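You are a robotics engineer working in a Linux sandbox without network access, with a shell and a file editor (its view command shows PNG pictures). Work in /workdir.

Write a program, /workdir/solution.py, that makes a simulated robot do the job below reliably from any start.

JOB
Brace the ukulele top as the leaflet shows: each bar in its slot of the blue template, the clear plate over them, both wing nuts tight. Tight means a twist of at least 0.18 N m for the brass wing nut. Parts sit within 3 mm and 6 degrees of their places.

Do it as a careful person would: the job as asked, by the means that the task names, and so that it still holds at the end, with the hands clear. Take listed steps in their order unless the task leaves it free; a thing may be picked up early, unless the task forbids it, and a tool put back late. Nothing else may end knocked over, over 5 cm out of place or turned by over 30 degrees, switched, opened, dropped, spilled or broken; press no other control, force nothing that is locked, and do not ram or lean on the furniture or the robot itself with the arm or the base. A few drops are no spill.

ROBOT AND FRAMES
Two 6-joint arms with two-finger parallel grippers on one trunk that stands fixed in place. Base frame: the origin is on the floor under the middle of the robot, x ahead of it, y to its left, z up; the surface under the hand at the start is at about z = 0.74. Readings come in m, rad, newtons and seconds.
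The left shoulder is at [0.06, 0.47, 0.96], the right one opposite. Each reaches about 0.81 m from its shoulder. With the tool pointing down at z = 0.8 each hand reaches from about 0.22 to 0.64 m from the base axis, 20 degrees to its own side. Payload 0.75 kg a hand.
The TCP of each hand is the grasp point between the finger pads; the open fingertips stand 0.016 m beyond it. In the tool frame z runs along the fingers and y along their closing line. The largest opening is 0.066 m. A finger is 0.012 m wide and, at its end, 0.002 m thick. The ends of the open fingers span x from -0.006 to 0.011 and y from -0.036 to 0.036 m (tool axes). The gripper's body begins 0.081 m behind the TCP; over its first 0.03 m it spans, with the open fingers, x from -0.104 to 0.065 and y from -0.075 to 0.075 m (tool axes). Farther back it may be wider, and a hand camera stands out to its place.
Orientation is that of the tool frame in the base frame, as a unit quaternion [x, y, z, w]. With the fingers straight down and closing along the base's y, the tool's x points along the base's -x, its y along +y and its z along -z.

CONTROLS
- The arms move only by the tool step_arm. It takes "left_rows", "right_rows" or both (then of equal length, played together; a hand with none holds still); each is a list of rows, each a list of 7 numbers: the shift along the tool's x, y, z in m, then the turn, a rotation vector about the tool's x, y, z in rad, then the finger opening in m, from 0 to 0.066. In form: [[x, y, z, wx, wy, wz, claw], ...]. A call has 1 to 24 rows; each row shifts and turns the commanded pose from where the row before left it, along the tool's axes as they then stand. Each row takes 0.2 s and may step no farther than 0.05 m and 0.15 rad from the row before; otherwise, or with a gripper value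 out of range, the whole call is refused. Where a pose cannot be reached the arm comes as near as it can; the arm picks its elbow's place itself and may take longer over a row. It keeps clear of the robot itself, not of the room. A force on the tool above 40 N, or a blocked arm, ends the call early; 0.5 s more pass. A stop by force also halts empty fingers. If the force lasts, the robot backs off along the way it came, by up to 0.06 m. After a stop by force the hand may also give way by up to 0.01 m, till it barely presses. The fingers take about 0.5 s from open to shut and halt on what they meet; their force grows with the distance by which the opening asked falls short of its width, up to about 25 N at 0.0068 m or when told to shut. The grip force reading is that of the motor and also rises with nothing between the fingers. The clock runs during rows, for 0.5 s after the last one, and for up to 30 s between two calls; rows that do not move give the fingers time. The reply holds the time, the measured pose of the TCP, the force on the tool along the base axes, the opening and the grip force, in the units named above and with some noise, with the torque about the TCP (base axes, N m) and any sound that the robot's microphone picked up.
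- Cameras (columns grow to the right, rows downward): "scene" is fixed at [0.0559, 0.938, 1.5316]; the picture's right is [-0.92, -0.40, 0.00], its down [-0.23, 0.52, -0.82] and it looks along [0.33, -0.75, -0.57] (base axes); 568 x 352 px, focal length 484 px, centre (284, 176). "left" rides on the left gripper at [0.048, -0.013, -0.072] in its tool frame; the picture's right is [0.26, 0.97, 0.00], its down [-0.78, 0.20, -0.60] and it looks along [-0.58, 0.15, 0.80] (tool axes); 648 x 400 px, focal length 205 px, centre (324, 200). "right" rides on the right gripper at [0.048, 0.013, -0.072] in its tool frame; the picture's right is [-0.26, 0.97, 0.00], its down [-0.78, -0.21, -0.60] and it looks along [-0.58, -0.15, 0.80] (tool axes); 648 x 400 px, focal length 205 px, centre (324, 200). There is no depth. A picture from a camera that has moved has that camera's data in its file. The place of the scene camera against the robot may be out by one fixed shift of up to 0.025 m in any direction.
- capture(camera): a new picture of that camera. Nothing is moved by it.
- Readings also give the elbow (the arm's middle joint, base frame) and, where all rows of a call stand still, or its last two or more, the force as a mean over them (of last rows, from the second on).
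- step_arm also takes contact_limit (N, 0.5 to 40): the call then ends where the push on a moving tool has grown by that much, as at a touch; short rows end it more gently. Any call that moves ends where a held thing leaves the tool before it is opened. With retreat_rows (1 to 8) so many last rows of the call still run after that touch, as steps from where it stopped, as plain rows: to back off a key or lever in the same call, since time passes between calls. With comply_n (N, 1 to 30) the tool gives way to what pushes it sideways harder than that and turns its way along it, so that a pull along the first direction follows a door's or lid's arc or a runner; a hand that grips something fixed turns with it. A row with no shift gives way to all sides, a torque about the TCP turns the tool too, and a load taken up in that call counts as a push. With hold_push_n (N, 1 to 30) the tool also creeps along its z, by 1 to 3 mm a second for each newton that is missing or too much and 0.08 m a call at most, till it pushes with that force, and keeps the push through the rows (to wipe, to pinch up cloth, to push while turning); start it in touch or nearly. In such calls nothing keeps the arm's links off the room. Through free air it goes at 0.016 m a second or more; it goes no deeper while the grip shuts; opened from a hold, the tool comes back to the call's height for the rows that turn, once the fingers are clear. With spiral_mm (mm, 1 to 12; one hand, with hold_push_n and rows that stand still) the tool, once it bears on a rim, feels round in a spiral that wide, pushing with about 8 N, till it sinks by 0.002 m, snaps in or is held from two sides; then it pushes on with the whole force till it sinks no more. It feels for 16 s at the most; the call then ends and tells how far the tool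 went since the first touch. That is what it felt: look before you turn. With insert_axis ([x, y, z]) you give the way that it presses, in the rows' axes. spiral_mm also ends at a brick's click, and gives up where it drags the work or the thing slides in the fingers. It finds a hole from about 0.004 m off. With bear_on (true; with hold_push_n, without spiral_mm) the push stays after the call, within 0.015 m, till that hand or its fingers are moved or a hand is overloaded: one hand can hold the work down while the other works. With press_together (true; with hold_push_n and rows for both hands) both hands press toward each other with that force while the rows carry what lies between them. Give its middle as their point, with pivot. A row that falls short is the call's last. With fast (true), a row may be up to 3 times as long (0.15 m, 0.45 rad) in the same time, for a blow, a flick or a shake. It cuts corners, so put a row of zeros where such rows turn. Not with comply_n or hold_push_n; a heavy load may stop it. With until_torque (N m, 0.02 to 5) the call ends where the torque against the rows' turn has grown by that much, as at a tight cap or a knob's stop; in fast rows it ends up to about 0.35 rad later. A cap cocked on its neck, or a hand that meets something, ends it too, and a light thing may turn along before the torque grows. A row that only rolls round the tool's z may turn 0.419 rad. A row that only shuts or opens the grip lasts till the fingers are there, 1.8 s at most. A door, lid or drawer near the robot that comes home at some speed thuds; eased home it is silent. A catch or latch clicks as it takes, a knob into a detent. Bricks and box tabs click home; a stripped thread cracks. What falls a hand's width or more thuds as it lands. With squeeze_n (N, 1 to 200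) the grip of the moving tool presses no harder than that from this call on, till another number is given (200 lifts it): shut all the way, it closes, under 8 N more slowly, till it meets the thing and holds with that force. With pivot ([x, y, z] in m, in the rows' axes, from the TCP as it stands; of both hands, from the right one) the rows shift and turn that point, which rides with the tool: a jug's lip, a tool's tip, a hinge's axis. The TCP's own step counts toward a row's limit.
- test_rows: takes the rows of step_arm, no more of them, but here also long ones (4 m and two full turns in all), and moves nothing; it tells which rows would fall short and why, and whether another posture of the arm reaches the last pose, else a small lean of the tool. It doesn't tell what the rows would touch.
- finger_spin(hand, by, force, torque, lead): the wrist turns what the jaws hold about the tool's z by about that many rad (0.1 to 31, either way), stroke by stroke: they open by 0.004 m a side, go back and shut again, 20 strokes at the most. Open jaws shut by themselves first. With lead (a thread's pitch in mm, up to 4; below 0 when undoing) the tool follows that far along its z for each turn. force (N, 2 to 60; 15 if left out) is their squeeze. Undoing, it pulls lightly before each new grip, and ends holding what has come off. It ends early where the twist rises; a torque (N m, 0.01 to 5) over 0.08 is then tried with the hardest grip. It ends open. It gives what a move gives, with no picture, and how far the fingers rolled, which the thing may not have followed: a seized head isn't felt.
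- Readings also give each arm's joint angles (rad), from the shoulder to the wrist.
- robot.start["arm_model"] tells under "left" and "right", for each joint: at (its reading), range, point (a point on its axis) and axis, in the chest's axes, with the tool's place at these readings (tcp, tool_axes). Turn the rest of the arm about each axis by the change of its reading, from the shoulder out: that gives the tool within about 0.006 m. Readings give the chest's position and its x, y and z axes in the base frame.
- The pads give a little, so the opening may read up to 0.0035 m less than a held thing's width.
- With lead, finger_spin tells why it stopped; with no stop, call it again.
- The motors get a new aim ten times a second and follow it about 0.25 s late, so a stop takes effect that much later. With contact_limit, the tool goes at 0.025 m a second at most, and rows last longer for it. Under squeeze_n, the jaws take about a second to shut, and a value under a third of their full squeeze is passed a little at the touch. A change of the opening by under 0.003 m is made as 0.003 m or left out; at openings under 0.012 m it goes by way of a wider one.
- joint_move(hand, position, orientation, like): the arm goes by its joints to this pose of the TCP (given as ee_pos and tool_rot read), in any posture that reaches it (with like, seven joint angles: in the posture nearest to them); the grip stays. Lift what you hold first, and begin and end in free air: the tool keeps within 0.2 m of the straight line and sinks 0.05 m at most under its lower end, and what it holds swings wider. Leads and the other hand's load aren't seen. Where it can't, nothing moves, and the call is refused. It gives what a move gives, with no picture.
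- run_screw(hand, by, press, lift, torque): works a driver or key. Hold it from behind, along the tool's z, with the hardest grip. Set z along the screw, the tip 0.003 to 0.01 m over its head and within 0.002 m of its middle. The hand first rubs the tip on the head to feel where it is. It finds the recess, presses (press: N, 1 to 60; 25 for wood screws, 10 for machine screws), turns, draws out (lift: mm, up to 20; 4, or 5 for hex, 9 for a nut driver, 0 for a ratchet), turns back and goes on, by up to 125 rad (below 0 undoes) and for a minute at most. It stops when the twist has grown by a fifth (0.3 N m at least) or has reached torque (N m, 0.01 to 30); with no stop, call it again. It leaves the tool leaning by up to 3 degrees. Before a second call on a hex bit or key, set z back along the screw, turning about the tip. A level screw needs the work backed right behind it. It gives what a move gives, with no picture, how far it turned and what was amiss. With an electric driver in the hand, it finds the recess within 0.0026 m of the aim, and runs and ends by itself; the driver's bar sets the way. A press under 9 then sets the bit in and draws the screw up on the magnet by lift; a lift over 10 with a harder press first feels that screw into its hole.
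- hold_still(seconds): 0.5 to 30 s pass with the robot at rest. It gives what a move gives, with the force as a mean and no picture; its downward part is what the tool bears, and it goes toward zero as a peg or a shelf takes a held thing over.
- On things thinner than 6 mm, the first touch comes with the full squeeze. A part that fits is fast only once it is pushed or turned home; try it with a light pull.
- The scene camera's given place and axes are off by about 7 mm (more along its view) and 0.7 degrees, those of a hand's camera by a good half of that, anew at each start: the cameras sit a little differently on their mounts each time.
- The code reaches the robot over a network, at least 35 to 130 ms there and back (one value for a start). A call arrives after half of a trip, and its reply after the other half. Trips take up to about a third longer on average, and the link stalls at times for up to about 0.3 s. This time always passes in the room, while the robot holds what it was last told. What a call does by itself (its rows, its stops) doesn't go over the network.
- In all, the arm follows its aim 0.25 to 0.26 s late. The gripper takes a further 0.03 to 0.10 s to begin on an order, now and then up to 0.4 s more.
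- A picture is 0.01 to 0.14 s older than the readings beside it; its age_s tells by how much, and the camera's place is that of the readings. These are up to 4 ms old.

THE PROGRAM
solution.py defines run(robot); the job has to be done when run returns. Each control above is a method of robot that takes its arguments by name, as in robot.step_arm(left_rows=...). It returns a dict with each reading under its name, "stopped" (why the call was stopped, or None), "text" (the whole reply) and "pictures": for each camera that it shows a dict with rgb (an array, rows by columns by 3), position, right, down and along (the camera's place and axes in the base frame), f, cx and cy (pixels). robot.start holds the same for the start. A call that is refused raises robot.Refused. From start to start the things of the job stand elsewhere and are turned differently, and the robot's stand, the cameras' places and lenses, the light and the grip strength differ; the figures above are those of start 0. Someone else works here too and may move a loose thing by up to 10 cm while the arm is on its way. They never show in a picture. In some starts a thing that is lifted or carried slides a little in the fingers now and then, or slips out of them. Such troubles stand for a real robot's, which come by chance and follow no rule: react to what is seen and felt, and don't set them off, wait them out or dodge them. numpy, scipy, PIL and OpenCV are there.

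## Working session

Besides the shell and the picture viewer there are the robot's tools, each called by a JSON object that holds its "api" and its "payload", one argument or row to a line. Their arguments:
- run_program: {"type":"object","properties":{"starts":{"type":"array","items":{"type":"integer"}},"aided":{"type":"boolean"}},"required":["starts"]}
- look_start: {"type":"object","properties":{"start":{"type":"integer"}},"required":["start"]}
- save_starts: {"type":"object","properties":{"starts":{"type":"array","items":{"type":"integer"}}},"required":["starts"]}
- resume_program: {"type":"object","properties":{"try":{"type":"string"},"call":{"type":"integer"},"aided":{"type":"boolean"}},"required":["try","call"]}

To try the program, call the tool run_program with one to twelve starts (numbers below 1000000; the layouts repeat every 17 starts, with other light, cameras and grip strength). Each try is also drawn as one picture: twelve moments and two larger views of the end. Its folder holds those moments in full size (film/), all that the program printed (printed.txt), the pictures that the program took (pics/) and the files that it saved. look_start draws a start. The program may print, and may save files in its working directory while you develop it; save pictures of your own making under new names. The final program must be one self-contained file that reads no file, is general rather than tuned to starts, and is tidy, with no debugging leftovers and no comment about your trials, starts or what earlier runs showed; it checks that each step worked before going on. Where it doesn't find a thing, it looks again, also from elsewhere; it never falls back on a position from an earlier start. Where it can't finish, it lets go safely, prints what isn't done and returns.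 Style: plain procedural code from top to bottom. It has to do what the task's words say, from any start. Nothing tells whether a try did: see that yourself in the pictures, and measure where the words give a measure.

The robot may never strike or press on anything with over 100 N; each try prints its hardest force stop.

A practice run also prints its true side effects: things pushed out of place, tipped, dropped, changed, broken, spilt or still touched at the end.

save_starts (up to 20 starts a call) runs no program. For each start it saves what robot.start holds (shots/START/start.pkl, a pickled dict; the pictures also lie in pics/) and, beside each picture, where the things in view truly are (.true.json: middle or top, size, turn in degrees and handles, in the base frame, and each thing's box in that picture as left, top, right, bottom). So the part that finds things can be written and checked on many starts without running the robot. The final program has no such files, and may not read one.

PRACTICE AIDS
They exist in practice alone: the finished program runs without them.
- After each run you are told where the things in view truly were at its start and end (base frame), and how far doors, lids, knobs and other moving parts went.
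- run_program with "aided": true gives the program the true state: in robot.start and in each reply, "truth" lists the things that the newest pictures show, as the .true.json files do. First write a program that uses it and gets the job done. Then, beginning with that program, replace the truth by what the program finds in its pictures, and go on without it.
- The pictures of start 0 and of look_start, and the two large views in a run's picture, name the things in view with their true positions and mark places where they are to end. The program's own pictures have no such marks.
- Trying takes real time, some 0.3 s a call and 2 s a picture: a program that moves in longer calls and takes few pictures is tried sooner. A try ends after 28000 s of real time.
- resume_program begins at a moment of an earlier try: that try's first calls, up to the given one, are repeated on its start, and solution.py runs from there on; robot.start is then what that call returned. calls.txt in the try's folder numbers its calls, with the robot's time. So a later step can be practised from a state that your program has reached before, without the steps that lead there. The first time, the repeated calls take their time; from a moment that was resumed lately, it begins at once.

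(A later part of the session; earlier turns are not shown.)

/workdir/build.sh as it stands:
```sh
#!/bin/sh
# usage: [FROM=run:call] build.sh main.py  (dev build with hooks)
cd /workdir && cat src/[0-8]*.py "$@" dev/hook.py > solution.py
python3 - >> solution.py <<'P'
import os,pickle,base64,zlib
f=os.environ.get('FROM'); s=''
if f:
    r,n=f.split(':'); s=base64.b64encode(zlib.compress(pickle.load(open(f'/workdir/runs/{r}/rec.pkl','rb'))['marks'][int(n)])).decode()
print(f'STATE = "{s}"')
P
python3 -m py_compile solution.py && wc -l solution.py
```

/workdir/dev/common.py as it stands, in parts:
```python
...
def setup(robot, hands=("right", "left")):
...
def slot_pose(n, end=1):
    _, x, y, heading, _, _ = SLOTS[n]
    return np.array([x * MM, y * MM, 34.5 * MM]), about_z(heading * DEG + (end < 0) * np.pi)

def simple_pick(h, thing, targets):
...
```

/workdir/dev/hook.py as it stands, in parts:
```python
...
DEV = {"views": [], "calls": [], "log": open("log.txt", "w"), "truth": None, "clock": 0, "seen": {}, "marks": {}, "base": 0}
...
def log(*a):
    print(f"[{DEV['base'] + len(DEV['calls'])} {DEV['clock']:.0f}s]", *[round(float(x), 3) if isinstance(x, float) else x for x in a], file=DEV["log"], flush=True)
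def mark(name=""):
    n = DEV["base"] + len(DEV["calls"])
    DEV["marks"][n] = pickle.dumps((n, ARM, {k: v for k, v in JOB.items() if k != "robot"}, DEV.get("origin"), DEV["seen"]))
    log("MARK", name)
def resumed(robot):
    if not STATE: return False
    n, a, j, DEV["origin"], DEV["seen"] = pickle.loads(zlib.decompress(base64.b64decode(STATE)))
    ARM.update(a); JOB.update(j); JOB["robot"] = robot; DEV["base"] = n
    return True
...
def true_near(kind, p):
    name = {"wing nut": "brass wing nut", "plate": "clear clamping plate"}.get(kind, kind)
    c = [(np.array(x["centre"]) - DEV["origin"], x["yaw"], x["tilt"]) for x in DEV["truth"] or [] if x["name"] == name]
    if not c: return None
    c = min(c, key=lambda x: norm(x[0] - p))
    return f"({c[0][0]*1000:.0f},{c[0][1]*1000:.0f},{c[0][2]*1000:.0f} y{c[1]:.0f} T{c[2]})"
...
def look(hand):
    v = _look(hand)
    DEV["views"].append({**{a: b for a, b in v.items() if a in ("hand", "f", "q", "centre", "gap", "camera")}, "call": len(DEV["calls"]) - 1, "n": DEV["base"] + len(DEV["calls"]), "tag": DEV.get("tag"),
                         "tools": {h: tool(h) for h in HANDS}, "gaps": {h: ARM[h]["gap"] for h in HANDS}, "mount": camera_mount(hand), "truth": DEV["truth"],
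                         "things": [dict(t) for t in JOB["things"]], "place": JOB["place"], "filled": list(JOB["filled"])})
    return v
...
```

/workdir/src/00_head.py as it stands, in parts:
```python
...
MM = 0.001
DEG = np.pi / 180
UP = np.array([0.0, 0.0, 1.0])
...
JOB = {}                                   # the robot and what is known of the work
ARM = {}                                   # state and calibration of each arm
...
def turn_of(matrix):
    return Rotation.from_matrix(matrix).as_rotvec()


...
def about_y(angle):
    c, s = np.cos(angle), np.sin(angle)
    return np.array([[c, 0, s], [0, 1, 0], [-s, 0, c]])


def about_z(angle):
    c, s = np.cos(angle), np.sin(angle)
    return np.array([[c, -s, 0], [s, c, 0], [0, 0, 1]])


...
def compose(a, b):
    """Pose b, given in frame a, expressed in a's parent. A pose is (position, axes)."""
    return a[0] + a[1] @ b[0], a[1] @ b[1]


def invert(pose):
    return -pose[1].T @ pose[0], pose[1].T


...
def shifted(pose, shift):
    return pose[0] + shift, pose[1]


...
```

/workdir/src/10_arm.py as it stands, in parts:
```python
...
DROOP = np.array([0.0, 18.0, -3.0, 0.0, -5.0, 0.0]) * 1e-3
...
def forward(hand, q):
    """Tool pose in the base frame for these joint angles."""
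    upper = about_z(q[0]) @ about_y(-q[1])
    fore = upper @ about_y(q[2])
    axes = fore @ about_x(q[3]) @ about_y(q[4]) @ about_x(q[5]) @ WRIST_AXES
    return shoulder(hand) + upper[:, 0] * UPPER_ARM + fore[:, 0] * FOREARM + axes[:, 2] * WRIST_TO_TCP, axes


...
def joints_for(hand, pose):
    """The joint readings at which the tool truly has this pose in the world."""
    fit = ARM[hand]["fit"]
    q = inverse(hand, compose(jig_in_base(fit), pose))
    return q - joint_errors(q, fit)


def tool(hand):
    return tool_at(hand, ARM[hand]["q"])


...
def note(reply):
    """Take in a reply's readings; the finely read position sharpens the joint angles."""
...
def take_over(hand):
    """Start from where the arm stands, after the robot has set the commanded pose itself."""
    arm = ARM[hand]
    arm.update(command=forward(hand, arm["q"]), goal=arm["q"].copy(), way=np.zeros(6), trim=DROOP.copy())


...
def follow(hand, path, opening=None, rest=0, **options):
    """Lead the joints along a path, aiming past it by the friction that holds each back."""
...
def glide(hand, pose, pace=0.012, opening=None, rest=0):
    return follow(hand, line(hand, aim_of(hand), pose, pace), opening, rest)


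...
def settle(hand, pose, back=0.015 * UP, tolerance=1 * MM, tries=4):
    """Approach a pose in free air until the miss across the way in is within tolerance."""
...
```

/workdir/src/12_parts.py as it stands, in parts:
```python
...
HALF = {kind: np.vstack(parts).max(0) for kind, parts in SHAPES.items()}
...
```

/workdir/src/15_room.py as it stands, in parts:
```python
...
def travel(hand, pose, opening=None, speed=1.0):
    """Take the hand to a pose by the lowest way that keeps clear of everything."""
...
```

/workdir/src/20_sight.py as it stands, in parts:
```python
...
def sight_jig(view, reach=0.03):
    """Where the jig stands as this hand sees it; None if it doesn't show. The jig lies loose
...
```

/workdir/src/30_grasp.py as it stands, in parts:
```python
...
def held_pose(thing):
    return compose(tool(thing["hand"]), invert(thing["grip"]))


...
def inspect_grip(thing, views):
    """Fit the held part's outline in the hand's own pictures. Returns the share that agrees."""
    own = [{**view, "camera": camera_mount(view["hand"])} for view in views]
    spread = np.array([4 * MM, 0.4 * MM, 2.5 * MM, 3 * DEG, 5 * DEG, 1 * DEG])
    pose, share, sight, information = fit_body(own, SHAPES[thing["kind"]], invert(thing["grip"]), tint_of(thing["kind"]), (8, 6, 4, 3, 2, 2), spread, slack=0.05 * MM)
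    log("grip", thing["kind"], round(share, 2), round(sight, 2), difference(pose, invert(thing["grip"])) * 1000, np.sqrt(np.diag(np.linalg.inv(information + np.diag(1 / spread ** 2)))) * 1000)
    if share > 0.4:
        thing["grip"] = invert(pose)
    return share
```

```bash
cd /workdir && ls runs | tail -2 && cut -c1-200 runs/012*/log.txt; head -3 runs/012*/calls.txt
```

```text
011_start10
012_start10
[51 156s] zero [ 0.08  0.17  1.01  0.04 -0.63  0.  ] [-0.09 -0.21  0.17  0.19 -0.09 -0.02] [-0.6  1.1  2.2]
[52 157s] zero [ 0.16  0.05  1.14  0.07 -0.58  0.  ] [-0.1  -0.29  0.26  0.46 -0.24 -0.07] [-0.3  0.9  2.6]
[53 158s] zero [ 0.09 -0.58  0.89  0.06 -0.26  0.  ] [-0.18 -0.34  0.49  1.04 -0.61 -0.  ] [-0.2  0.7  2. ]
[54 158s] zero [ 0.81 -0.94  0.84  0.3  -0.42  0.  ] [ 0.14 -0.56  0.67  1.31 -0.52 -0.57] [-0.3  0.5  1.9]
[55 159s] zero [ 0.89 -1.06  0.98  0.32 -0.37  0.  ] [ 0.13 -0.64  0.76  1.59 -0.66 -0.62] [-1.2  1.6  1.6]
[56 160s] zero [ 0.83 -1.15  1.19  0.3  -0.25  0.  ] [ 0.03 -0.72  0.85  1.93 -0.9  -0.57] [-0.7  0.6  1.8]
[57 162s] zero6 [ 0.91 -1.61  1.32  0.32 -0.33  0.  ] [-0.   -0.84  1.1   2.38 -1.16 -0.61] [0.  1.  1.2]
[58 164s] zero6 [ 0.33 -2.31  1.28  0.12 -0.61  0.  ] [-0.3  -0.7   1.41  2.57 -1.51 -0.12] [-0.2  1.2  1.5]
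[59 166s] zero6 [ 0.41 -3.31  0.94  0.16 -0.49  0.  ] [-0.32 -0.78  1.8   3.26 -1.9  -0.15] [-0.4  0.3  1.3]
[60 166s] tiny [ 0.35 -3.4   1.15  0.14 -0.37  0.  ] [-0.41 -0.86  1.9   3.6  -2.14 -0.09] [-0.1  0.6  1.5]
[61 167s] tiny [ 0.35 -3.4   1.15  0.14 -0.37  0.  ] [-0.41 -0.86  1.9   3.6  -2.14 -0.09] [-0.4  1.1  1.3]
[62 168s] tiny [ 0.43 -3.06  2.16  0.18 -0.94  0.  ] [-0.49 -1.05  1.98  3.7  -2.17 -0.11] [-0.5  0.5  2.1]
[63 169s] tiny [ 0.59 -2.79  2.43  0.23 -0.65  0.  ] [-0.47 -1.2   1.92  3.98 -2.28 -0.24] [-0.2  1.1  1.4]
[64 170s] tiny [ 0.59 -2.96  2.43  0.23 -0.72  0.  ] [-0.48 -1.21  2.    4.07 -2.34 -0.24] [-0.3  0.6  1.2]
[65 170s] tiny [ 0.53 -3.05  2.64  0.2  -0.6   0.  ] [-0.58 -1.29  2.1   4.41 -2.58 -0.18] [-1.   0.6  1.3]
[66 171s] 0.1 [ 0.53 -3.22  2.64  0.2  -0.67  0.  ] [-0.59 -1.3   2.18  4.5  -2.64 -0.17] [-0.8  0.8  1.1]
[67 172s] 0.1 [ 0.53 -3.39  2.64  0.2  -0.73 -2.  ] [-0.6  -1.31  2.26  4.59 -2.69 -2.17] [-0.1  0.2  1. ]
[68 173s] 0.1 [-0.06 -3.33  2.87  2.   -0.55 -2.  ] [-0.64 -1.4   2.27  5.6  -1.62 -0.53] [0.  1.2 1.3]
[69 174s] 0.1 [-0.16 -3.56  3.64  1.95 -0.1  -2.  ] [-0.92 -1.72  2.57  6.8  -2.41 -0.42] [ 1.9 -3.8  1.5]
[70 174s] 0.1 [-0.68 -3.19  4.73  2.47 -0.58 -2.  ] [-1.19 -1.83  2.65  7.18 -2.19  0.43] [ 1.  -0.7  1.6]
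[71 175s] 0.1 [-0.68 -3.9   4.27  2.49 -0.44 -2.  ] [-1.19 -1.81  2.87  7.52 -2.38  0.45] [ 0.8 -2.1  0.3]
[72 176s] x.5 [-0.74 -3.99  4.48  2.46 -0.33 -2.  ] [-1.28 -1.89  2.96  7.86 -2.62  0.51] [ 0.5 -0.6  0.9]
[73 177s] x.5 [-0.66 -4.11  4.61  2.49 -0.28 -2.  ] [-1.29 -1.98  3.05  8.13 -2.76  0.45] [ 0.5 -1.3  1.7]
[74 177s] x.5 [-0.66 -4.28  4.61  2.48 -0.34 -2.  ] [-1.3  -1.99  3.13  8.22 -2.82  0.46] [-0.9  1.8 -0.2]
[75 178s] x.5 [-0.66 -4.28  4.61  2.48 -0.34 -2.  ] [-1.3  -1.99  3.13  8.22 -2.82  0.46] [-0.1  1.   0.8]
[76 179s] x.5 [-0.68 -4.75  4.25  2.48 -0.76 -2.  ] [-1.24 -1.87  3.27  7.96 -2.67  0.48] [-3.   4.7  1.5]
[77 180s] x.5 [-0.68 -4.75  4.25  2.48 -0.76 -2.  ] [-1.24 -1.87  3.27  7.96 -2.67  0.48] [-2.2  2.8  0.3]
[78 181s] x.5 [-0.54 -4.78  4.18  2.53 -0.82 -2.  ] [-1.16 -1.88  3.27  7.89 -2.58  0.37] [-0.8  1.7  1.2]
[79 181s] x.5 [ 0.05 -4.81  4.1   2.06 -0.9  -2.  ] [-0.97 -1.96  3.27  7.6  -2.84 -0.5 ] [-3.7  5.7  1.4]
[80 182s] x.5 [ 0.12 -5.18  3.01  2.06 -0.4  -2.  ] [-0.81 -1.78  3.18  7.44 -2.71 -0.59] [-4.1  5.6  0.5]
[81 183s] x.5 [ 2.21 -5.32  2.62  2.1  -0.72  0.  ] [ 0.13 -2.17  3.2   7.08 -2.38 -0.67] [-3.6  5.   0.7]
[82 184s] x.5 [ 2.27 -5.23  2.41  2.12 -0.83  2.  ] [ 0.23 -2.09  3.1   6.74 -2.14  1.27] [-4.   6.1  0.4]
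[83 185s] x.5 [ 2.32 -5.8   0.7   2.13  1.16  2.  ] [ 0.34 -2.    2.96  7.51 -2.55  1.18] [-4.7  5.6  1.4]
[84 185s] x.5 [ 4.87 -5.8   0.71  1.98  1.17  3.  ] [ 1.34 -2.66  3.01  7.59 -2.64 -0.46] [-2.4  5.4  0.6]
[85 186s] x.5 [ 5.76 -7.72 -4.42  2.29  2.48  5.  ] [ 2.47 -1.82  2.69  6.18 -1.37  0.7 ] [-3.6  6.2  0.4]
[86 187s] x.5 [ 5.8  -8.01 -5.25  2.32  3.79  5.  ] [ 2.49 -1.84  2.62  6.86 -1.74  0.65] [-4.2  5.8  1.5]
[87 188s] x.5 [ 7.92 -9.   -6.18  2.33  4.18  7.  ] [ 3.39 -2.31  2.91  7.37 -1.95  0.55] [-3.9  6.6  2.3]
[88 190s] x2slow [  9.49 -12.37 -13.54   2.2    8.16   9.  ] [ 4.77 -1.6   2.75  7.45 -1.93  0.73] [-3.2  6.7  1.4]
[89 193s] x2slow [ 14.55 -13.83 -15.27   2.21   9.18  14.  ] [ 6.89 -2.8   3.11  8.37 -2.28  0.68] [-3.5  6.1  1.3]
[90 196s] x2slow [ 19.76 -15.62 -23.26   2.28  13.27  19.  ] [10.05 -2.71  2.11  6.97 -0.94  0.26] [-3.1  6.8  1.7]
[91 198s] x2slow [ 20.49 -17.31 -29.09   0.53  16.51  21.  ] [10.81 -1.76  1.5   5.56 -1.6   0.36] [-2.6  4.6  1.1]
[92 199s] x2fast [ 26.79 -19.6  -34.41   0.29  20.17  26.  ] [13.78 -2.79  1.4   6.38 -1.99 -1.18] [-4.6  6.6  0.2]
[93 200s] x2fast [ 30.67 -24.79 -41.13   0.25  22.3   30.  ] [15.96 -2.89  2.32  7.09 -2.28 -1.14] [-3.3  6.   0.3]
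[94 201s] x2fast [ 34.04 -27.31 -47.54   0.36  25.91  35.  ] [18.02 -2.86  2.01  7.14 -1.95  0.41] [-4.6  6.5  0.6]
[95 201s] x2fast [ 35.42 -32.51 -54.75   0.16  28.05  37.  ] [19.28 -2.13  2.76  7.26 -2.11  0.83] [-3.6  5.9  0.1]
[96 204s] still [ 35.83 -32.58 -56.62   0.32  29.4   37.  ]
[97 207s] still [ 35.99 -33.46 -58.16   0.36  29.41  37.  ]
[98 209s] still [ 36.09 -34.46 -60.03   0.39  30.5   37.  ]
[98 209s] MARK end
[98 209s] real time 87.255 cpu 0.998
1 6.0 s step_arm
2 6.8 s joint_move
3 11.7 s step_arm
```

```bash
cd /workdir
python3 - <<'E'
import re
s=open('src/30_grasp.py').read()
s=s.replace("3 * DEG, 5 * DEG, 1 * DEG])","1.5 * DEG, 0.6 * DEG, 0.7 * DEG]) * [1, 1, 0.3, 1, 1, 1]")
open('src/30_grasp.py','w').write(s)
E
cat > dev/exp6.py <<'E'
def resync(h):
    arm = ARM[h]; p = forward(h, arm["q"] + DROOP)
    note(JOB["robot"].joint_move(hand=h, position=list(map(float, p[0])), orientation=list(map(float, Rotation.from_matrix(p[1]).as_quat()))))
    take_over(h); arm["command"] = p

def run(robot):
    if not resumed(robot): setup(robot, ("left",))
    h = "left"; arm = ARM[h]
    pick = int(robot.start["pictures"]["left"]["rgb"].sum()) % 3
    kind, n = [("long cross bar", 0), ("long brace", 3), ("short brace", 6)][pick]
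    c = [t for t in JOB["things"] if t["kind"] == kind and t["tilt"] == 0]
    if not c: kind, n = "long brace", 2; c = [t for t in JOB["things"] if t["kind"] == kind and t["tilt"] == 0]
    thing = min(c, key=lambda t: t["pose"][0][1])
    t, v = simple_pick(h, thing, [slot_pose(n, 1), slot_pose(n, -1)])
    half = HALF[kind][0]
    for trial in range(12):
        travel(h, shifted(compose(t, thing["grip"]), 0.016 * t[1][:, 1] + 0.018 * UP))
        v = look(h); inspect_grip(thing, [v]); jig = sight_jig(v)
        slot = compose(jig, t); G = thing["grip"]
        end = np.sign(G[1][0, 0])
        def at(x, y, z, pitch=0.0, yaw=0.0):
            return compose(compose(slot, (np.array([end * x, y, z]) * MM, about_z(yaw) @ about_y(end * pitch))), G)
        def where():
            p = compose(invert(slot), held_pose(thing)); return np.r_[p[0] * [end, 1, 1], turn_of(p[1]) * [1, end, 1]] * 1000
        def go(ps): follow(h, [joints_for(h, at(*p)) for p in ps]); log("   ", where(), arm["force"])
        mode = "BCA"[trial % 3]; t0 = DEV["clock"]
        if mode == "A":
            settle(h, at(0, 0, 8), 0.01 * UP, 1.5 * MM, 3); log("   ", where())
            down = -tool(h)[1].T @ UP
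            note(robot.step_arm(left_rows=[[0.0] * 7] * 6, hold_push_n=6, spiral_mm=4, insert_axis=list(map(float, down)))); take_over(h)
        elif mode == "B":
            a = 3 * MM / half
            settle(h, at(-2.5, 0, 11, a), 0.01 * UP, 1.5 * MM, 3); log("   ", where())
            go([(-2.5, 0, 9, a), (-2.5, 0, 7, a), (-2.5, 0, 5, a), (-2.5, 0, 3, a)])
            go([(-2.5, y, 2, a) for y in (1, 2, 2, 1, 0, -1, -2, -2, -1, 0, 1, 0)])
            go([(x, 0, 2, a) for x in (-1, 0.5, 1.5)])
            go([(1.5 - 1.5 * s, np.sin(i * 1.57), 2 - 7 * s, a * (1 - s), 0.012 * np.sin(i * 1.05)) for i, s in enumerate(np.linspace(0.1, 1, 13))])
        else:
            settle(h, at(0, 0, 8), 0.01 * UP, 1.5 * MM, 3); log("   ", where())
            go([(0, 0, z) for z in (6, 4, 2, 0, -2, -4)])
            bias = np.zeros(2)
            for k in range(6):
                w = where()
                if w[2] < 1.6: break
                bias = np.clip(bias - 0.7 * w[:2], -3, 3)
                go([(bias[0] + r * np.cos(i * 1.05), bias[1] + r * np.sin(i * 1.05), -4, 0, 0.01 * np.sin(i * 0.7)) for i, r in enumerate([1, 1.5, 2, 2, 2, 2, 1.5, 1, 0])])
        w = where(); look(h)
        log("RESULT", mode, kind, round(DEV["clock"] - t0), w, true_near(kind, t[0]), true_near("bracing jig", t[0]), round(arm["gap"] * 1000, 1))
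        arm["goal"] = arm["q"]
        glide(h, shifted(tool(h), 0.022 * UP), 0.006)
        if mode == "A": resync(h)
E
./build.sh dev/common.py dev/exp6.py
```

```text
1117 solution.py
```

{"api": "run_program", "payload": {
  "starts": [3,10,12,20,27,29],
  "aided": true
}}

```text
start 3: the program ran to its end; ended at 276 s after 126 calls; force stops 0; side effects: br bar5 is still touched; picture: runs/013_start3/film.png
truly, at the start (base frame, m): long cross bar middle [0.477, 0.391, 0.753], turned -118.0 degrees; short cross bar middle [0.205, 0.449, 0.751], turned -95.0 degrees; long brace middle [0.428, 0.373, 0.753], turned -90.0 degrees; long brace middle [0.383, 0.373, 0.753], turned -90.0 degrees; long brace middle [0.338, 0.373, 0.753], turned -90.0 degrees; short brace middle [0.222, 0.323, 0.753], turned 179.0 degrees; short brace middle [0.308, 0.371, 0.753], turned 89.0 degrees; clear clamping plate middle [0.488, 0.135, 0.76], turned -90.0 degrees; brass wing nut middle [0.466, -0.06, 0.755], turned -11.0 degrees; brass wing nut middle [0.313, -0.085, 0.755], turned -93.0 degrees; bracing jig middle [0.313, 0.135, 0.777], turned -90.0 degrees; green job board middle [0.373, 0.165, 0.743], turned -90.0 degrees; fretboard oil bottle middle [0.358, 0.475, 0.78], turned -90.0 degrees; wooden care kit middle [0.348, -0.25, 0.755], turned -90.0 degrees; fret wax bottle middle [0.283, 0.475, 0.766], turned -90.0 degrees; string cleaner bottle middle [0.428, 0.475, 0.782], turned -90.0 degrees
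truly, at the end (base frame, m): long cross bar middle [0.478, 0.39, 0.753], turned -118.0 degrees; short cross bar middle [0.205, 0.448, 0.751], turned -95.0 degrees; long brace middle [0.429, 0.372, 0.753], turned -90.0 degrees; long brace middle [0.384, 0.372, 0.753], turned -90.0 degrees; long brace middle [0.339, 0.372, 0.753], turned -90.0 degrees; short brace middle [0.276, 0.239, 0.803], turned -159.0 degrees; short brace middle [0.309, 0.37, 0.753], turned 89.0 degrees; clear clamping plate middle [0.489, 0.134, 0.76], turned -90.0 degrees; brass wing nut middle [0.467, -0.061, 0.755], turned -11.0 degrees; brass wing nut middle [0.314, -0.086, 0.755], turned -93.0 degrees; bracing jig middle [0.313, 0.134, 0.777], turned -90.0 degrees; green job board middle [0.374, 0.164, 0.743], turned -90.0 degrees; fret wax bottle middle [0.283, 0.475, 0.766], turned -90.0 degrees; fretboard oil bottle middle [0.358, 0.475, 0.78], turned -90.0 degrees; string cleaner bottle middle [0.428, 0.475, 0.782], turned -90.0 degrees; guitar polish bottle middle [0.503, 0.475, 0.79], turned -90.0 degrees

start 10: the program ran to its end; ended at 302 s after 139 calls; force stops 0; side effects: br bar3 is still touched; picture: runs/013_start10/film.png
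truly, at the start (base frame, m): long cross bar middle [0.518, 0.373, 0.753], turned -90.0 degrees; short cross bar middle [0.473, 0.373, 0.753], turned -90.0 degrees; long brace middle [0.428, 0.373, 0.753], turned -90.0 degrees; long brace middle [0.305, 0.372, 0.753], turned -103.0 degrees; long brace middle [0.338, 0.373, 0.753], turned -90.0 degrees; clear clamping plate middle [0.488, 0.135, 0.76], turned -90.0 degrees; brass wing nut middle [0.255, -0.098, 0.755], turned -114.0 degrees; brass wing nut middle [0.442, -0.094, 0.755], turned 91.0 degrees; bracing jig middle [0.313, 0.135, 0.777], turned -90.0 degrees; fretboard oil bottle middle [0.358, 0.475, 0.78], turned -90.0 degrees; string cleaner bottle middle [0.428, 0.475, 0.782], turned -90.0 degrees; green job board middle [0.373, 0.165, 0.743], turned -90.0 degrees; guitar polish bottle middle [0.503, 0.475, 0.79], turned -90.0 degrees; fret wax bottle middle [0.283, 0.475, 0.766], turned -90.0 degrees; black foam pad middle [0.424, 0.721, 0.851]; wooden care kit middle [0.348, -0.25, 0.755], turned -90.0 degrees
truly, at the end (base frame, m): short cross bar middle [0.474, 0.372, 0.753], turned -90.0 degrees; long brace middle [0.429, 0.372, 0.753], turned -90.0 degrees; long brace middle [0.338, 0.179, 0.799], turned -100.0 degrees; long brace middle [0.339, 0.372, 0.753], turned -90.0 degrees; clear clamping plate middle [0.489, 0.134, 0.76], turned -90.0 degrees; brass wing nut middle [0.256, -0.099, 0.755], turned -114.0 degrees; brass wing nut middle [0.442, -0.095, 0.755], turned 91.0 degrees; bracing jig middle [0.311, 0.134, 0.777], turned -89.0 degrees; green job board middle [0.374, 0.164, 0.743], turned -90.0 degrees; fretboard oil bottle middle [0.358, 0.475, 0.78], turned -90.0 degrees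; bracing leaflet middle [0.653, 0.165, 0.873], turned -90.0 degrees; fret wax bottle middle [0.283, 0.475, 0.766], turned -90.0 degrees; string cleaner bottle middle [0.428, 0.475, 0.782], turned -90.0 degrees; wooden care kit middle [0.348, -0.25, 0.755], turned -90.0 degrees; guitar polish bottle middle [0.503, 0.475, 0.79], turned -90.0 degrees

start 12: the program ran to its end; ended at 340 s after 149 calls; force stops 0; side effects: br bar0 is still touched; picture: runs/013_start12/film.png
truly, at the start (base frame, m): long cross bar middle [0.568, 0.323, 0.753], turned -90.0 degrees; short cross bar middle [0.523, 0.323, 0.753], turned -90.0 degrees; long brace middle [0.488, 0.305, 0.753], turned 76.0 degrees; long brace middle [0.433, 0.323, 0.753], turned -90.0 degrees; long brace middle [0.288, 0.317, 0.753], turned 75.0 degrees; short brace middle [0.367, 0.321, 0.753], turned -168.0 degrees; short brace middle [0.411, 0.34, 0.753], turned -92.0 degrees; clear clamping plate middle [0.538, 0.085, 0.76], turned -90.0 degrees; brass wing nut middle [0.516, -0.153, 0.755], turned -4.0 degrees; brass wing nut middle [0.408, -0.13, 0.755], turned 28.0 degrees; bracing jig middle [0.363, 0.085, 0.777], turned -90.0 degrees; fretboard oil bottle middle [0.408, 0.425, 0.78], turned -90.0 degrees; fret wax bottle middle [0.333, 0.425, 0.766], turned -90.0 degrees; green job board middle [0.423, 0.115, 0.743], turned -90.0 degrees; string cleaner bottle middle [0.478, 0.425, 0.782], turned -90.0 degrees; guitar polish bottle middle [0.553, 0.425, 0.79], turned -90.0 degrees
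truly, at the end (base frame, m): long cross bar middle [0.356, -0.005, 0.795], turned -1.0 degrees; short cross bar middle [0.523, 0.322, 0.753], turned -90.0 degrees; long brace middle [0.488, 0.304, 0.753], turned 76.0 degrees; long brace middle [0.433, 0.322, 0.753], turned -90.0 degrees; long brace middle [0.288, 0.316, 0.753], turned 75.0 degrees; clear clamping plate middle [0.539, 0.084, 0.76], turned -90.0 degrees; brass wing nut middle [0.409, -0.131, 0.755], turned 28.0 degrees; bracing jig middle [0.362, 0.085, 0.777], turned -90.0 degrees; green job board middle [0.423, 0.114, 0.743], turned -90.0 degrees; wooden care kit middle [0.398, -0.3, 0.755], turned -90.0 degrees; bracing leaflet middle [0.703, 0.115, 0.873], turned -90.0 degrees; purple polishing cloth middle [0.645, -0.272, 0.761], its own corners [[0.578, -0.296, 0.741], [0.665, -0.367, 0.742], [0.713, -0.28, 0.764], [0.577, -0.21, 0.741]], 18% lying open; fretboard oil bottle middle [0.408, 0.425, 0.78], turned -90.0 degrees; string cleaner bottle middle [0.478, 0.425, 0.782], turned -90.0 degrees

start 20: the program ran to its end; ended at 312 s after 143 calls; force stops 0; side effects: br bar5 is still touched; picture: runs/013_start20/film.png
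truly, at the start (base frame, m): long cross bar middle [0.477, 0.391, 0.753], turned -118.0 degrees; short cross bar middle [0.205, 0.449, 0.751], turned -95.0 degrees; long brace middle [0.428, 0.373, 0.753], turned -90.0 degrees; long brace middle [0.383, 0.373, 0.753], turned -90.0 degrees; long brace middle [0.338, 0.373, 0.753], turned -90.0 degrees; short brace middle [0.222, 0.323, 0.753], turned 179.0 degrees; short brace middle [0.308, 0.371, 0.753], turned 89.0 degrees; clear clamping plate middle [0.488, 0.135, 0.76], turned -90.0 degrees; brass wing nut middle [0.466, -0.06, 0.755], turned -11.0 degrees; brass wing nut middle [0.313, -0.085, 0.755], turned -93.0 degrees; bracing jig middle [0.313, 0.135, 0.777], turned -90.0 degrees; green job board middle [0.373, 0.165, 0.743], turned -90.0 degrees; fretboard oil bottle middle [0.358, 0.475, 0.78], turned -90.0 degrees; fret wax bottle middle [0.283, 0.475, 0.766], turned -90.0 degrees; string cleaner bottle middle [0.428, 0.475, 0.782], turned -90.0 degrees; guitar polish bottle middle [0.503, 0.475, 0.79], turned -90.0 degrees
truly, at the end (base frame, m): long cross bar middle [0.478, 0.39, 0.753], turned -118.0 degrees; short cross bar middle [0.205, 0.449, 0.751], turned -95.0 degrees; long brace middle [0.429, 0.372, 0.753], turned -90.0 degrees; long brace middle [0.339, 0.372, 0.753], turned -90.0 degrees; short brace middle [0.278, 0.241, 0.805], turned -159.0 degrees; short brace middle [0.309, 0.37, 0.753], turned 89.0 degrees; clear clamping plate middle [0.489, 0.134, 0.76], turned -90.0 degrees; brass wing nut middle [0.467, -0.061, 0.755], turned -11.0 degrees; brass wing nut middle [0.314, -0.086, 0.755], turned -93.0 degrees; bracing jig middle [0.312, 0.135, 0.777], turned -89.0 degrees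; green job board middle [0.374, 0.164, 0.743], turned -90.0 degrees; fret wax bottle middle [0.283, 0.475, 0.766], turned -90.0 degrees; fretboard oil bottle middle [0.358, 0.475, 0.78], turned -90.0 degrees; string cleaner bottle middle [0.428, 0.475, 0.782], turned -90.0 degrees; guitar polish bottle middle [0.503, 0.475, 0.79], turned -90.0 degrees; wooden care kit middle [0.348, -0.25, 0.755], turned -90.0 degrees

start 27: the program ran to its end; ended at 288 s after 141 calls; force stops 0; side effects: br bar6 is still touched; picture: runs/013_start27/film.png
truly, at the start (base frame, m): long cross bar middle [0.518, 0.373, 0.753], turned -90.0 degrees; short cross bar middle [0.473, 0.373, 0.753], turned -90.0 degrees; long brace middle [0.428, 0.373, 0.753], turned -90.0 degrees; long brace middle [0.305, 0.372, 0.753], turned -103.0 degrees; long brace middle [0.338, 0.373, 0.753], turned -90.0 degrees; short brace middle [0.246, 0.422, 0.753], turned -22.0 degrees; short brace middle [0.229, 0.381, 0.753], turned -177.0 degrees; clear clamping plate middle [0.488, 0.135, 0.76], turned -90.0 degrees; brass wing nut middle [0.255, -0.098, 0.755], turned -114.0 degrees; brass wing nut middle [0.441, -0.094, 0.755], turned 91.0 degrees; bracing jig middle [0.313, 0.135, 0.777], turned -90.0 degrees; green job board middle [0.373, 0.165, 0.743], turned -90.0 degrees; fretboard oil bottle middle [0.358, 0.475, 0.78], turned -90.0 degrees; fret wax bottle middle [0.283, 0.475, 0.766], turned -90.0 degrees; string cleaner bottle middle [0.428, 0.475, 0.782], turned -90.0 degrees; wooden care kit middle [0.348, -0.25, 0.755], turned -90.0 degrees
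truly, at the end (base frame, m): long cross bar middle [0.519, 0.371, 0.753], turned -90.0 degrees; short cross bar middle [0.474, 0.371, 0.753], turned -90.0 degrees; long brace middle [0.429, 0.371, 0.753], turned -90.0 degrees; long brace middle [0.306, 0.37, 0.753], turned -103.0 degrees; long brace middle [0.339, 0.371, 0.753], turned -90.0 degrees; short brace middle [0.247, 0.42, 0.753], turned -22.0 degrees; short brace middle [0.294, 0.252, 0.801], turned -160.0 degrees; clear clamping plate middle [0.489, 0.133, 0.76], turned -90.0 degrees; brass wing nut middle [0.256, -0.1, 0.755], turned -114.0 degrees; bracing jig middle [0.316, 0.135, 0.777], turned -91.0 degrees; green job board middle [0.374, 0.163, 0.743], turned -90.0 degrees; fret wax bottle middle [0.283, 0.475, 0.766], turned -90.0 degrees; fretboard oil bottle middle [0.358, 0.475, 0.78], turned -90.0 degrees; string cleaner bottle middle [0.428, 0.475, 0.782], turned -90.0 degrees; guitar polish bottle middle [0.503, 0.475, 0.79], turned -90.0 degrees; wooden care kit middle [0.348, -0.25, 0.755], turned -90.0 degrees

start 29: the program ran to its end; ended at 293 s after 137 calls; force stops 1, the hardest at 40 N; side effects: br bar2 is still touched; picture: runs/013_start29/film.png
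truly, at the start (base frame, m): long cross bar middle [0.568, 0.323, 0.753], turned -90.0 degrees; short cross bar middle [0.523, 0.323, 0.753], turned -90.0 degrees; long brace middle [0.488, 0.305, 0.753], turned 76.0 degrees; long brace middle [0.433, 0.323, 0.753], turned -90.0 degrees; long brace middle [0.288, 0.317, 0.753], turned 75.0 degrees; short brace middle [0.367, 0.321, 0.753], turned -168.0 degrees; short brace middle [0.411, 0.34, 0.753], turned -92.0 degrees; clear clamping plate middle [0.538, 0.085, 0.76], turned -90.0 degrees; brass wing nut middle [0.516, -0.153, 0.755], turned -4.0 degrees; brass wing nut middle [0.408, -0.13, 0.755], turned 28.0 degrees; bracing jig middle [0.363, 0.085, 0.777], turned -90.0 degrees; green job board middle [0.423, 0.115, 0.743], turned -90.0 degrees; fretboard oil bottle middle [0.408, 0.425, 0.78], turned -90.0 degrees; fret wax bottle middle [0.333, 0.425, 0.766], turned -90.0 degrees; string cleaner bottle middle [0.478, 0.425, 0.782], turned -90.0 degrees; wooden care kit middle [0.398, -0.3, 0.755], turned -90.0 degrees
truly, at the end (base frame, m): long cross bar middle [0.569, 0.322, 0.753], turned -90.0 degrees; short cross bar middle [0.524, 0.322, 0.753], turned -90.0 degrees; long brace middle [0.383, 0.126, 0.794], turned 79.0 degrees; long brace middle [0.434, 0.322, 0.753], turned -90.0 degrees; long brace middle [0.289, 0.316, 0.753], turned 75.0 degrees; short brace middle [0.368, 0.32, 0.753], turned -168.0 degrees; short brace middle [0.412, 0.339, 0.753], turned -92.0 degrees; clear clamping plate middle [0.539, 0.084, 0.76], turned -90.0 degrees; brass wing nut middle [0.409, -0.131, 0.755], turned 28.0 degrees; bracing jig middle [0.363, 0.087, 0.777], turned -90.0 degrees; green job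 board middle [0.424, 0.114, 0.743], turned -90.0 degrees; fretboard oil bottle middle [0.408, 0.425, 0.78], turned -90.0 degrees; fret wax bottle middle [0.333, 0.425, 0.766], turned -90.0 degrees; string cleaner bottle middle [0.478, 0.425, 0.782], turned -90.0 degrees; bracing leaflet middle [0.703, 0.115, 0.873], turned -90.0 degrees; wooden care kit middle [0.398, -0.3, 0.755], turned -90.0 degrees
```

```bash
cd /workdir && for d in runs/013*; do echo $d; grep -E "RESULT|Error|STOP" $d/log.txt | cut -c1-170; done
```

```text
runs/013_start10
[35 82s] RESULT B long brace 11 [-2.62  0.86  2.75  5.89  0.29  0.62] (31,40,38 y-100 T3) (0,0,37 y-90 T0) 5.9
[47 103s] RESULT C long brace 18 [-0.65  0.21  2.23 14.31  7.99 -0.64] (31,42,38 y-100 T2) (0,0,37 y-90 T0) 5.9
[53 126s] RESULT A long brace 20 [-0.83 -0.74  2.15 27.13  9.81 18.41] (30,42,38 y-100 T2) (0,0,37 y-90 T0) 5.9
[63 140s] RESULT B long brace 11 [-1.15  0.84  2.18  0.35  1.73 -3.56] (30,41,38 y-100 T3) (-1,0,37 y-90 T0) 5.9
[75 161s] RESULT C long brace 18 [-0.43  0.26  1.89  8.74  9.76 -3.7 ] (29,42,38 y-100 T3) (-1,0,37 y-90 T0) 5.9
[81 184s] RESULT A long brace 20 [-0.13 -0.64  2.1  10.83  7.14  4.01] (28,42,38 y-100 T2) (-1,0,37 y-90 T0) 5.9
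[91 198s] RESULT B long brace 11 [ 0.17  1.26  1.83  1.7   1.92 -0.28] (30,43,38 y-100 T2) (-1,0,37 y-90 T0) 5.9
[103 219s] RESULT C long brace 18 [ -0.34   0.41   2.14  12.2    6.63 -10.08] (30,42,40 y-100 T2) (-1,-1,37 y-90 T0) 5.9
[109 242s] RESULT A long brace 20 [-0.39 -0.45  2.42 24.09  1.44  6.9 ] (28,42,40 y-100 T2) (-1,-1,37 y-90 T0) 5.9
[119 256s] RESULT B long brace 11 [-0.48  1.37  2.55  8.69  3.5  -7.14] (29,41,40 y-99 T3) (-2,-1,37 y-89 T0) 5.9
[131 278s] RESULT C long brace 18 [-0.61  1.06  2.88 10.86 10.11 -9.35] (29,41,40 y-100 T3) (-1,-1,37 y-89 T0) 5.9
[137 300s] RESULT A long brace 20 [ -0.59  -0.71   2.69  23.51  10.79 -16.79] (28,42,40 y-99 T4) (-2,-1,37 y-89 T0) 5.9
runs/013_start12
[39 102s] RESULT B long cross bar 13 [ 2.33 -2.47  2.39 -4.05 -3.07  2.52] (2,-94,40 y0 T0) (1,-2,37 y-90 T0) 8.0
[53 128s] RESULT C long cross bar 23 [  0.48  -0.54   2.53 -15.93  -9.98  -3.32] (2,-95,40 y0 T1) (1,-2,37 y-90 T0) 8.0
[61 155s] RESULT A long cross bar 24 [ -8.89   1.72   2.35 -29.69 -27.03   6.61] (-7,-92,40 y0 T2) (0,-1,37 y-90 T0) 8.0
[72 172s] RESULT B long cross bar 13 [ 0.63 -1.44  1.78 -8.18 -6.89  2.82] (1,-94,40 y0 T0) (0,-1,37 y-90 T0) 8.0
[78 179s] RESULT C long cross bar 4 [ 0.42 -0.66  1.59 -3.63 -7.31 -0.63] (0,-94,40 y0 T1) (0,-1,37 y-90 T0) 8.0
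[85 204s] RESULT A long cross bar 22 [ 1.12 -1.19  1.67  1.79 -5.9   1.89] (1,-94,40 y0 T1) (0,-1,37 y-90 T0) 8.0
[97 224s] RESULT B long cross bar 15 [ 1.6  -0.99  1.84 -8.79 -4.87 -2.62] (1,-94,40 y0 T2) (0,-1,37 y-90 T0) 8.0
[109 246s] RESULT C long cross bar 19 [ -0.2   -0.42   2.   -10.49 -11.1   -9.88] (0,-93,40 y0 T1) (0,-2,37 y-90 T0) 8.0
[115 269s] RESULT A long cross bar 20 [  6.36   0.91   1.54 -11.73 -14.33  -1.12] (6,-92,40 y0 T2) (0,-1,37 y-90 T0) 8.0
[127 288s] RESULT B long cross bar 15 [ 1.3  -1.45  1.71 -2.68 -2.92  0.92] (1,-94,40 y0 T1) (0,-1,37 y-90 T0) 8.0
[139 310s] RESULT C long cross bar 19 [  0.23  -0.55   1.89  -8.82 -13.28  -8.66] (0,-93,41 y0 T1) (0,-1,37 y-90 T0) 8.0
[147 337s] RESULT A long cross bar 24 [ -2.64   2.36   1.79 -21.2  -16.74  -3.32] (-3,-91,41 y0 T2) (-1,0,37 y-90 T0) 8.0
runs/013_start20
[36 86s] RESULT B short brace 11 [-3.12  0.94  1.8   4.37  2.26 -3.44] (-22,107,39 y-160 T8) (0,0,37 y-90 T0) 5.9
[48 108s] RESULT C short brace 19 [-0.45  0.53  2.12 12.11  8.79 -0.7 ] (-25,106,39 y-160 T8) (0,-1,37 y-90 T0) 5.9
[54 130s] RESULT A short brace 20 [ 2.99 -0.93  2.12 21.02 13.68  9.83] (-28,106,39 y-160 T4) (0,0,37 y-90 T0) 5.9
[64 145s] RESULT B short brace 11 [ 0.09  1.49  1.82 11.04  3.34  3.79] (-26,106,40 y-160 T5) (0,0,37 y-90 T0) 5.9
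[77 169s] RESULT C short brace 21 [ 0.06  1.45  2.25 12.34 -1.27 -1.52] (-26,106,40 y-160 T3) (0,0,37 y-90 T0) 5.9
[83 191s] RESULT A short brace 20 [ 2.32  0.13  1.96 26.22 22.57 62.37] (-28,106,40 y-157 T5) (0,0,37 y-90 T0) 5.9
[93 206s] RESULT B short brace 11 [-0.29  2.77  1.53 11.13  3.91 -3.87] (-28,104,41 y-160 T3) (-1,0,37 y-89 T0) 5.9
[105 228s] RESULT C short brace 19 [-0.82  0.83  2.17 20.07 14.25 -0.81] (-28,105,41 y-160 T2) (-1,0,37 y-89 T0) 5.9
[112 250s] RESULT A short brace 20 [17.35  6.96  2.16  1.55  5.1  17.04] (-43,93,41 y-159 T1) (-1,0,37 y-89 T0) 5.9
[123 268s] RESULT B short brace 13 [-0.83  1.86  2.13  8.8   4.06 -6.52] (-28,104,41 y-161 T1) (-1,0,37 y-89 T0) 5.9
[135 289s] RESULT C short brace 19 [-1.39  1.33  2.49 16.35  8.7  -5.35] (-27,104,41 y-160 T1) (-1,-1,37 y-89 T0) 5.9
[141 310s] RESULT A short brace 18 [ 9.44 -0.2   2.67 15.93  1.48  7.94] (-38,102,41 y-160 T1) (-1,0,37 y-89 T0) 5.9
runs/013_start27
[36 82s] RESULT B short brace 11 [-1.49  0.97  2.    7.68  0.3   2.16] (-24,106,38 y-160 T8) (0,0,37 y-90 T0) 6.0
[48 103s] RESULT C short brace 18 [-0.69  0.84  2.59 12.82  7.3   1.01] (-26,105,38 y-161 T7) (0,0,37 y-90 T0) 5.9
[53 115s] STOPPED step_arm stopped in row 6 (left hand): it sank and bears again, or is held from two sides; the commanded pose is now the measured one
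[54 115s] RESULT A short brace 10 [-1.11 -0.1   2.83  2.01 -7.46 12.83] (-26,106,39 y-161 T2) (0,-1,37 y-90 T0) 5.9
[64 129s] RESULT B short brace 11 [-2.44  0.96  2.52  6.58  0.12  8.13] (-24,106,40 y-160 T2) (0,-1,37 y-90 T0) 6.0
[76 149s] RESULT C short brace 18 [-0.37  1.1   3.76 10.56  1.18  3.81] (-26,105,41 y-160 T1) (1,-1,37 y-90 T0) 5.9
[82 171s] RESULT A short brace 19 [ -2.97  -1.79   4.41   9.32 -21.86  -8.94] (-24,108,41 y-161 T2) (1,0,37 y-90 T0) 5.9
[92 186s] RESULT B short brace 11 [-1.66  0.53  3.62 12.63  2.15  1.7 ] (-22,107,41 y-161 T1) (2,1,37 y-91 T0) 5.9
[104 206s] RESULT C short brace 18 [-0.97  1.12  3.96 13.38  7.24  2.11] (-22,107,41 y-161 T2) (3,0,37 y-91 T0) 5.9
[110 228s] RESULT A short brace 20 [ 1.86  0.29  3.82  0.15 -3.52  2.28] (-24,106,41 y-161 T0) (2,0,37 y-91 T0) 5.9
[121 245s] RESULT B short brace 13 [-1.2   0.98  3.42  6.17 -0.18  4.89] (-22,106,41 y-161 T1) (3,0,37 y-91 T0) 5.9
[133 265s] RESULT C short brace 18 [-1.    1.1   3.8  17.97  7.7   5.98] (-22,106,41 y-161 T1) (3,0,37 y-91 T0) 5.9
[139 285s] RESULT A short brace 18 [  4.54  -8.43   3.87   3.13 -13.08   6.56] (-30,112,41 y-161 T1) (3,0,37 y-91 T0) 5.9
runs/013_start29
[36 85s] RESULT B long brace 11 [ 0.36 -1.29  0.95 -0.44 -2.09 -0.96] (32,42,36 y80 T1) (0,0,37 y-90 T0) 6.1
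[43 94s] RESULT C long brace 6 [-0.45 -1.13  0.69 -2.78  1.02 -1.25] (32,43,36 y80 T1) (0,0,37 y-90 T0) 6.1
[50 118s] RESULT A long brace 22 [ -1.46   0.83   0.46 -30.32 -11.71   3.74] (30,44,36 y80 T3) (0,0,37 y-90 T0) 6.1
[60 133s] RESULT B long brace 11 [ 0.49 -1.15  0.85 -0.56 -2.37 -1.39] (30,43,36 y80 T1) (-1,1,37 y-90 T0) 6.1
[69 147s] RESULT C long brace 11 [-0.89  0.4   0.22 -8.27 -2.72 -8.5 ] (29,44,37 y80 T2) (-1,0,37 y-90 T0) 6.1
[75 169s] RESULT A long brace 20 [ -1.44  -0.05   1.51   1.31  -4.46 -18.87] (29,45,37 y80 T1) (-1,1,37 y-90 T0) 6.1
[85 184s] RESULT B long brace 11 [ 0.19 -1.28  0.91  3.83  0.28 -0.84] (30,43,37 y80 T1) (-1,0,37 y-90 T0) 6.1
[98 207s] RESULT C long brace 20 [  0.76  -1.46   4.49 -19.22 -11.17  -5.29] (31,42,41 y80 T2) (-1,0,37 y-90 T0) 6.1
[104 229s] RESULT A long brace 20 [ -1.82  -0.25   0.89  14.84   0.63 -26.65] (30,45,37 y80 T1) (-1,1,37 y-90 T0) 6.1
[115 245s] RESULT B long brace 13 [  2.04  -4.86   4.7  -22.16 -11.81   1.26] (37,42,41 y80 T2) (1,1,37 y-90 T0) 6.1
[121 253s] STOPPED step_arm stopped in row 3 (left hand): the force on the tool passed its limit at 40 N (the readings are from after the stop); the commanded pose is now
[127 265s] RESULT C long brace 17 [ -0.24   0.12   1.91 -16.33 -12.21  -8.31] (32,45,38 y79 T2) (1,1,37 y-90 T0) 6.1
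[135 291s] RESULT A long brace 24 [  0.06   0.82   2.65 -34.2  -15.24   5.91] (31,44,38 y80 T4) (1,1,37 y-90 T0) 6.1
runs/013_start3
[37 90s] RESULT B short brace 11 [-2.65  1.05  0.85  4.78  2.14 -3.72] (-24,106,38 y-160 T7) (0,0,37 y-90 T0) 5.9
[45 101s] RESULT C short brace 8 [-0.19  0.56  1.31  5.99  0.55  4.99] (-26,106,38 y-160 T7) (0,0,37 y-90 T0) 5.9
[51 123s] RESULT A short brace 20 [-0.42  0.3   1.54  0.54  3.07 61.21] (-25,106,39 y-159 T6) (0,0,37 y-90 T0) 5.9
[61 138s] RESULT B short brace 11 [-1.58  0.48  0.92  8.88  4.07  9.91] (-25,105,39 y-160 T4) (0,0,37 y-90 T0) 5.9
[68 148s] RESULT C short brace 6 [-0.84  0.28  1.39  0.05 -2.02  7.73] (-25,105,40 y-160 T1) (1,-1,37 y-90 T0) 5.9
[74 170s] RESULT A short brace 20 [ -1.41   0.5    1.84  -3.67 -10.56   6.25] (-22,106,41 y-161 T1) (1,-1,37 y-90 T0) 5.9
[84 185s] RESULT B short brace 11 [-1.74  0.44  1.27  1.94  1.33  4.75] (-24,105,40 y-160 T2) (1,-1,37 y-90 T0) 5.9
[94 202s] RESULT C short brace 14 [-0.39  0.52  1.59  4.85  0.75  1.35] (-25,105,41 y-161 T1) (1,-1,37 y-90 T0) 5.9
[101 227s] RESULT A short brace 22 [ 2.21 -1.82  1.51  4.94 -3.58 13.42] (-29,106,41 y-160 T1) (0,0,37 y-90 T0) 5.9
[111 242s] RESULT B short brace 11 [-0.28  0.4   1.59 -0.86  0.83  1.89] (-26,105,41 y-160 T1) (0,-1,37 y-90 T0) 5.9
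[118 251s] RESULT C short brace 7 [-1.3   0.49  1.46  3.18  2.62  1.68] (-26,105,41 y-160 T1) (0,-1,37 y-90 T0) 5.9
[124 273s] RESULT A short brace 19 [ 8.08 -4.03  1.57 13.7  11.49 32.22] (-36,106,41 y-158 T1) (0,-1,37 y-90 T0) 5.9
```

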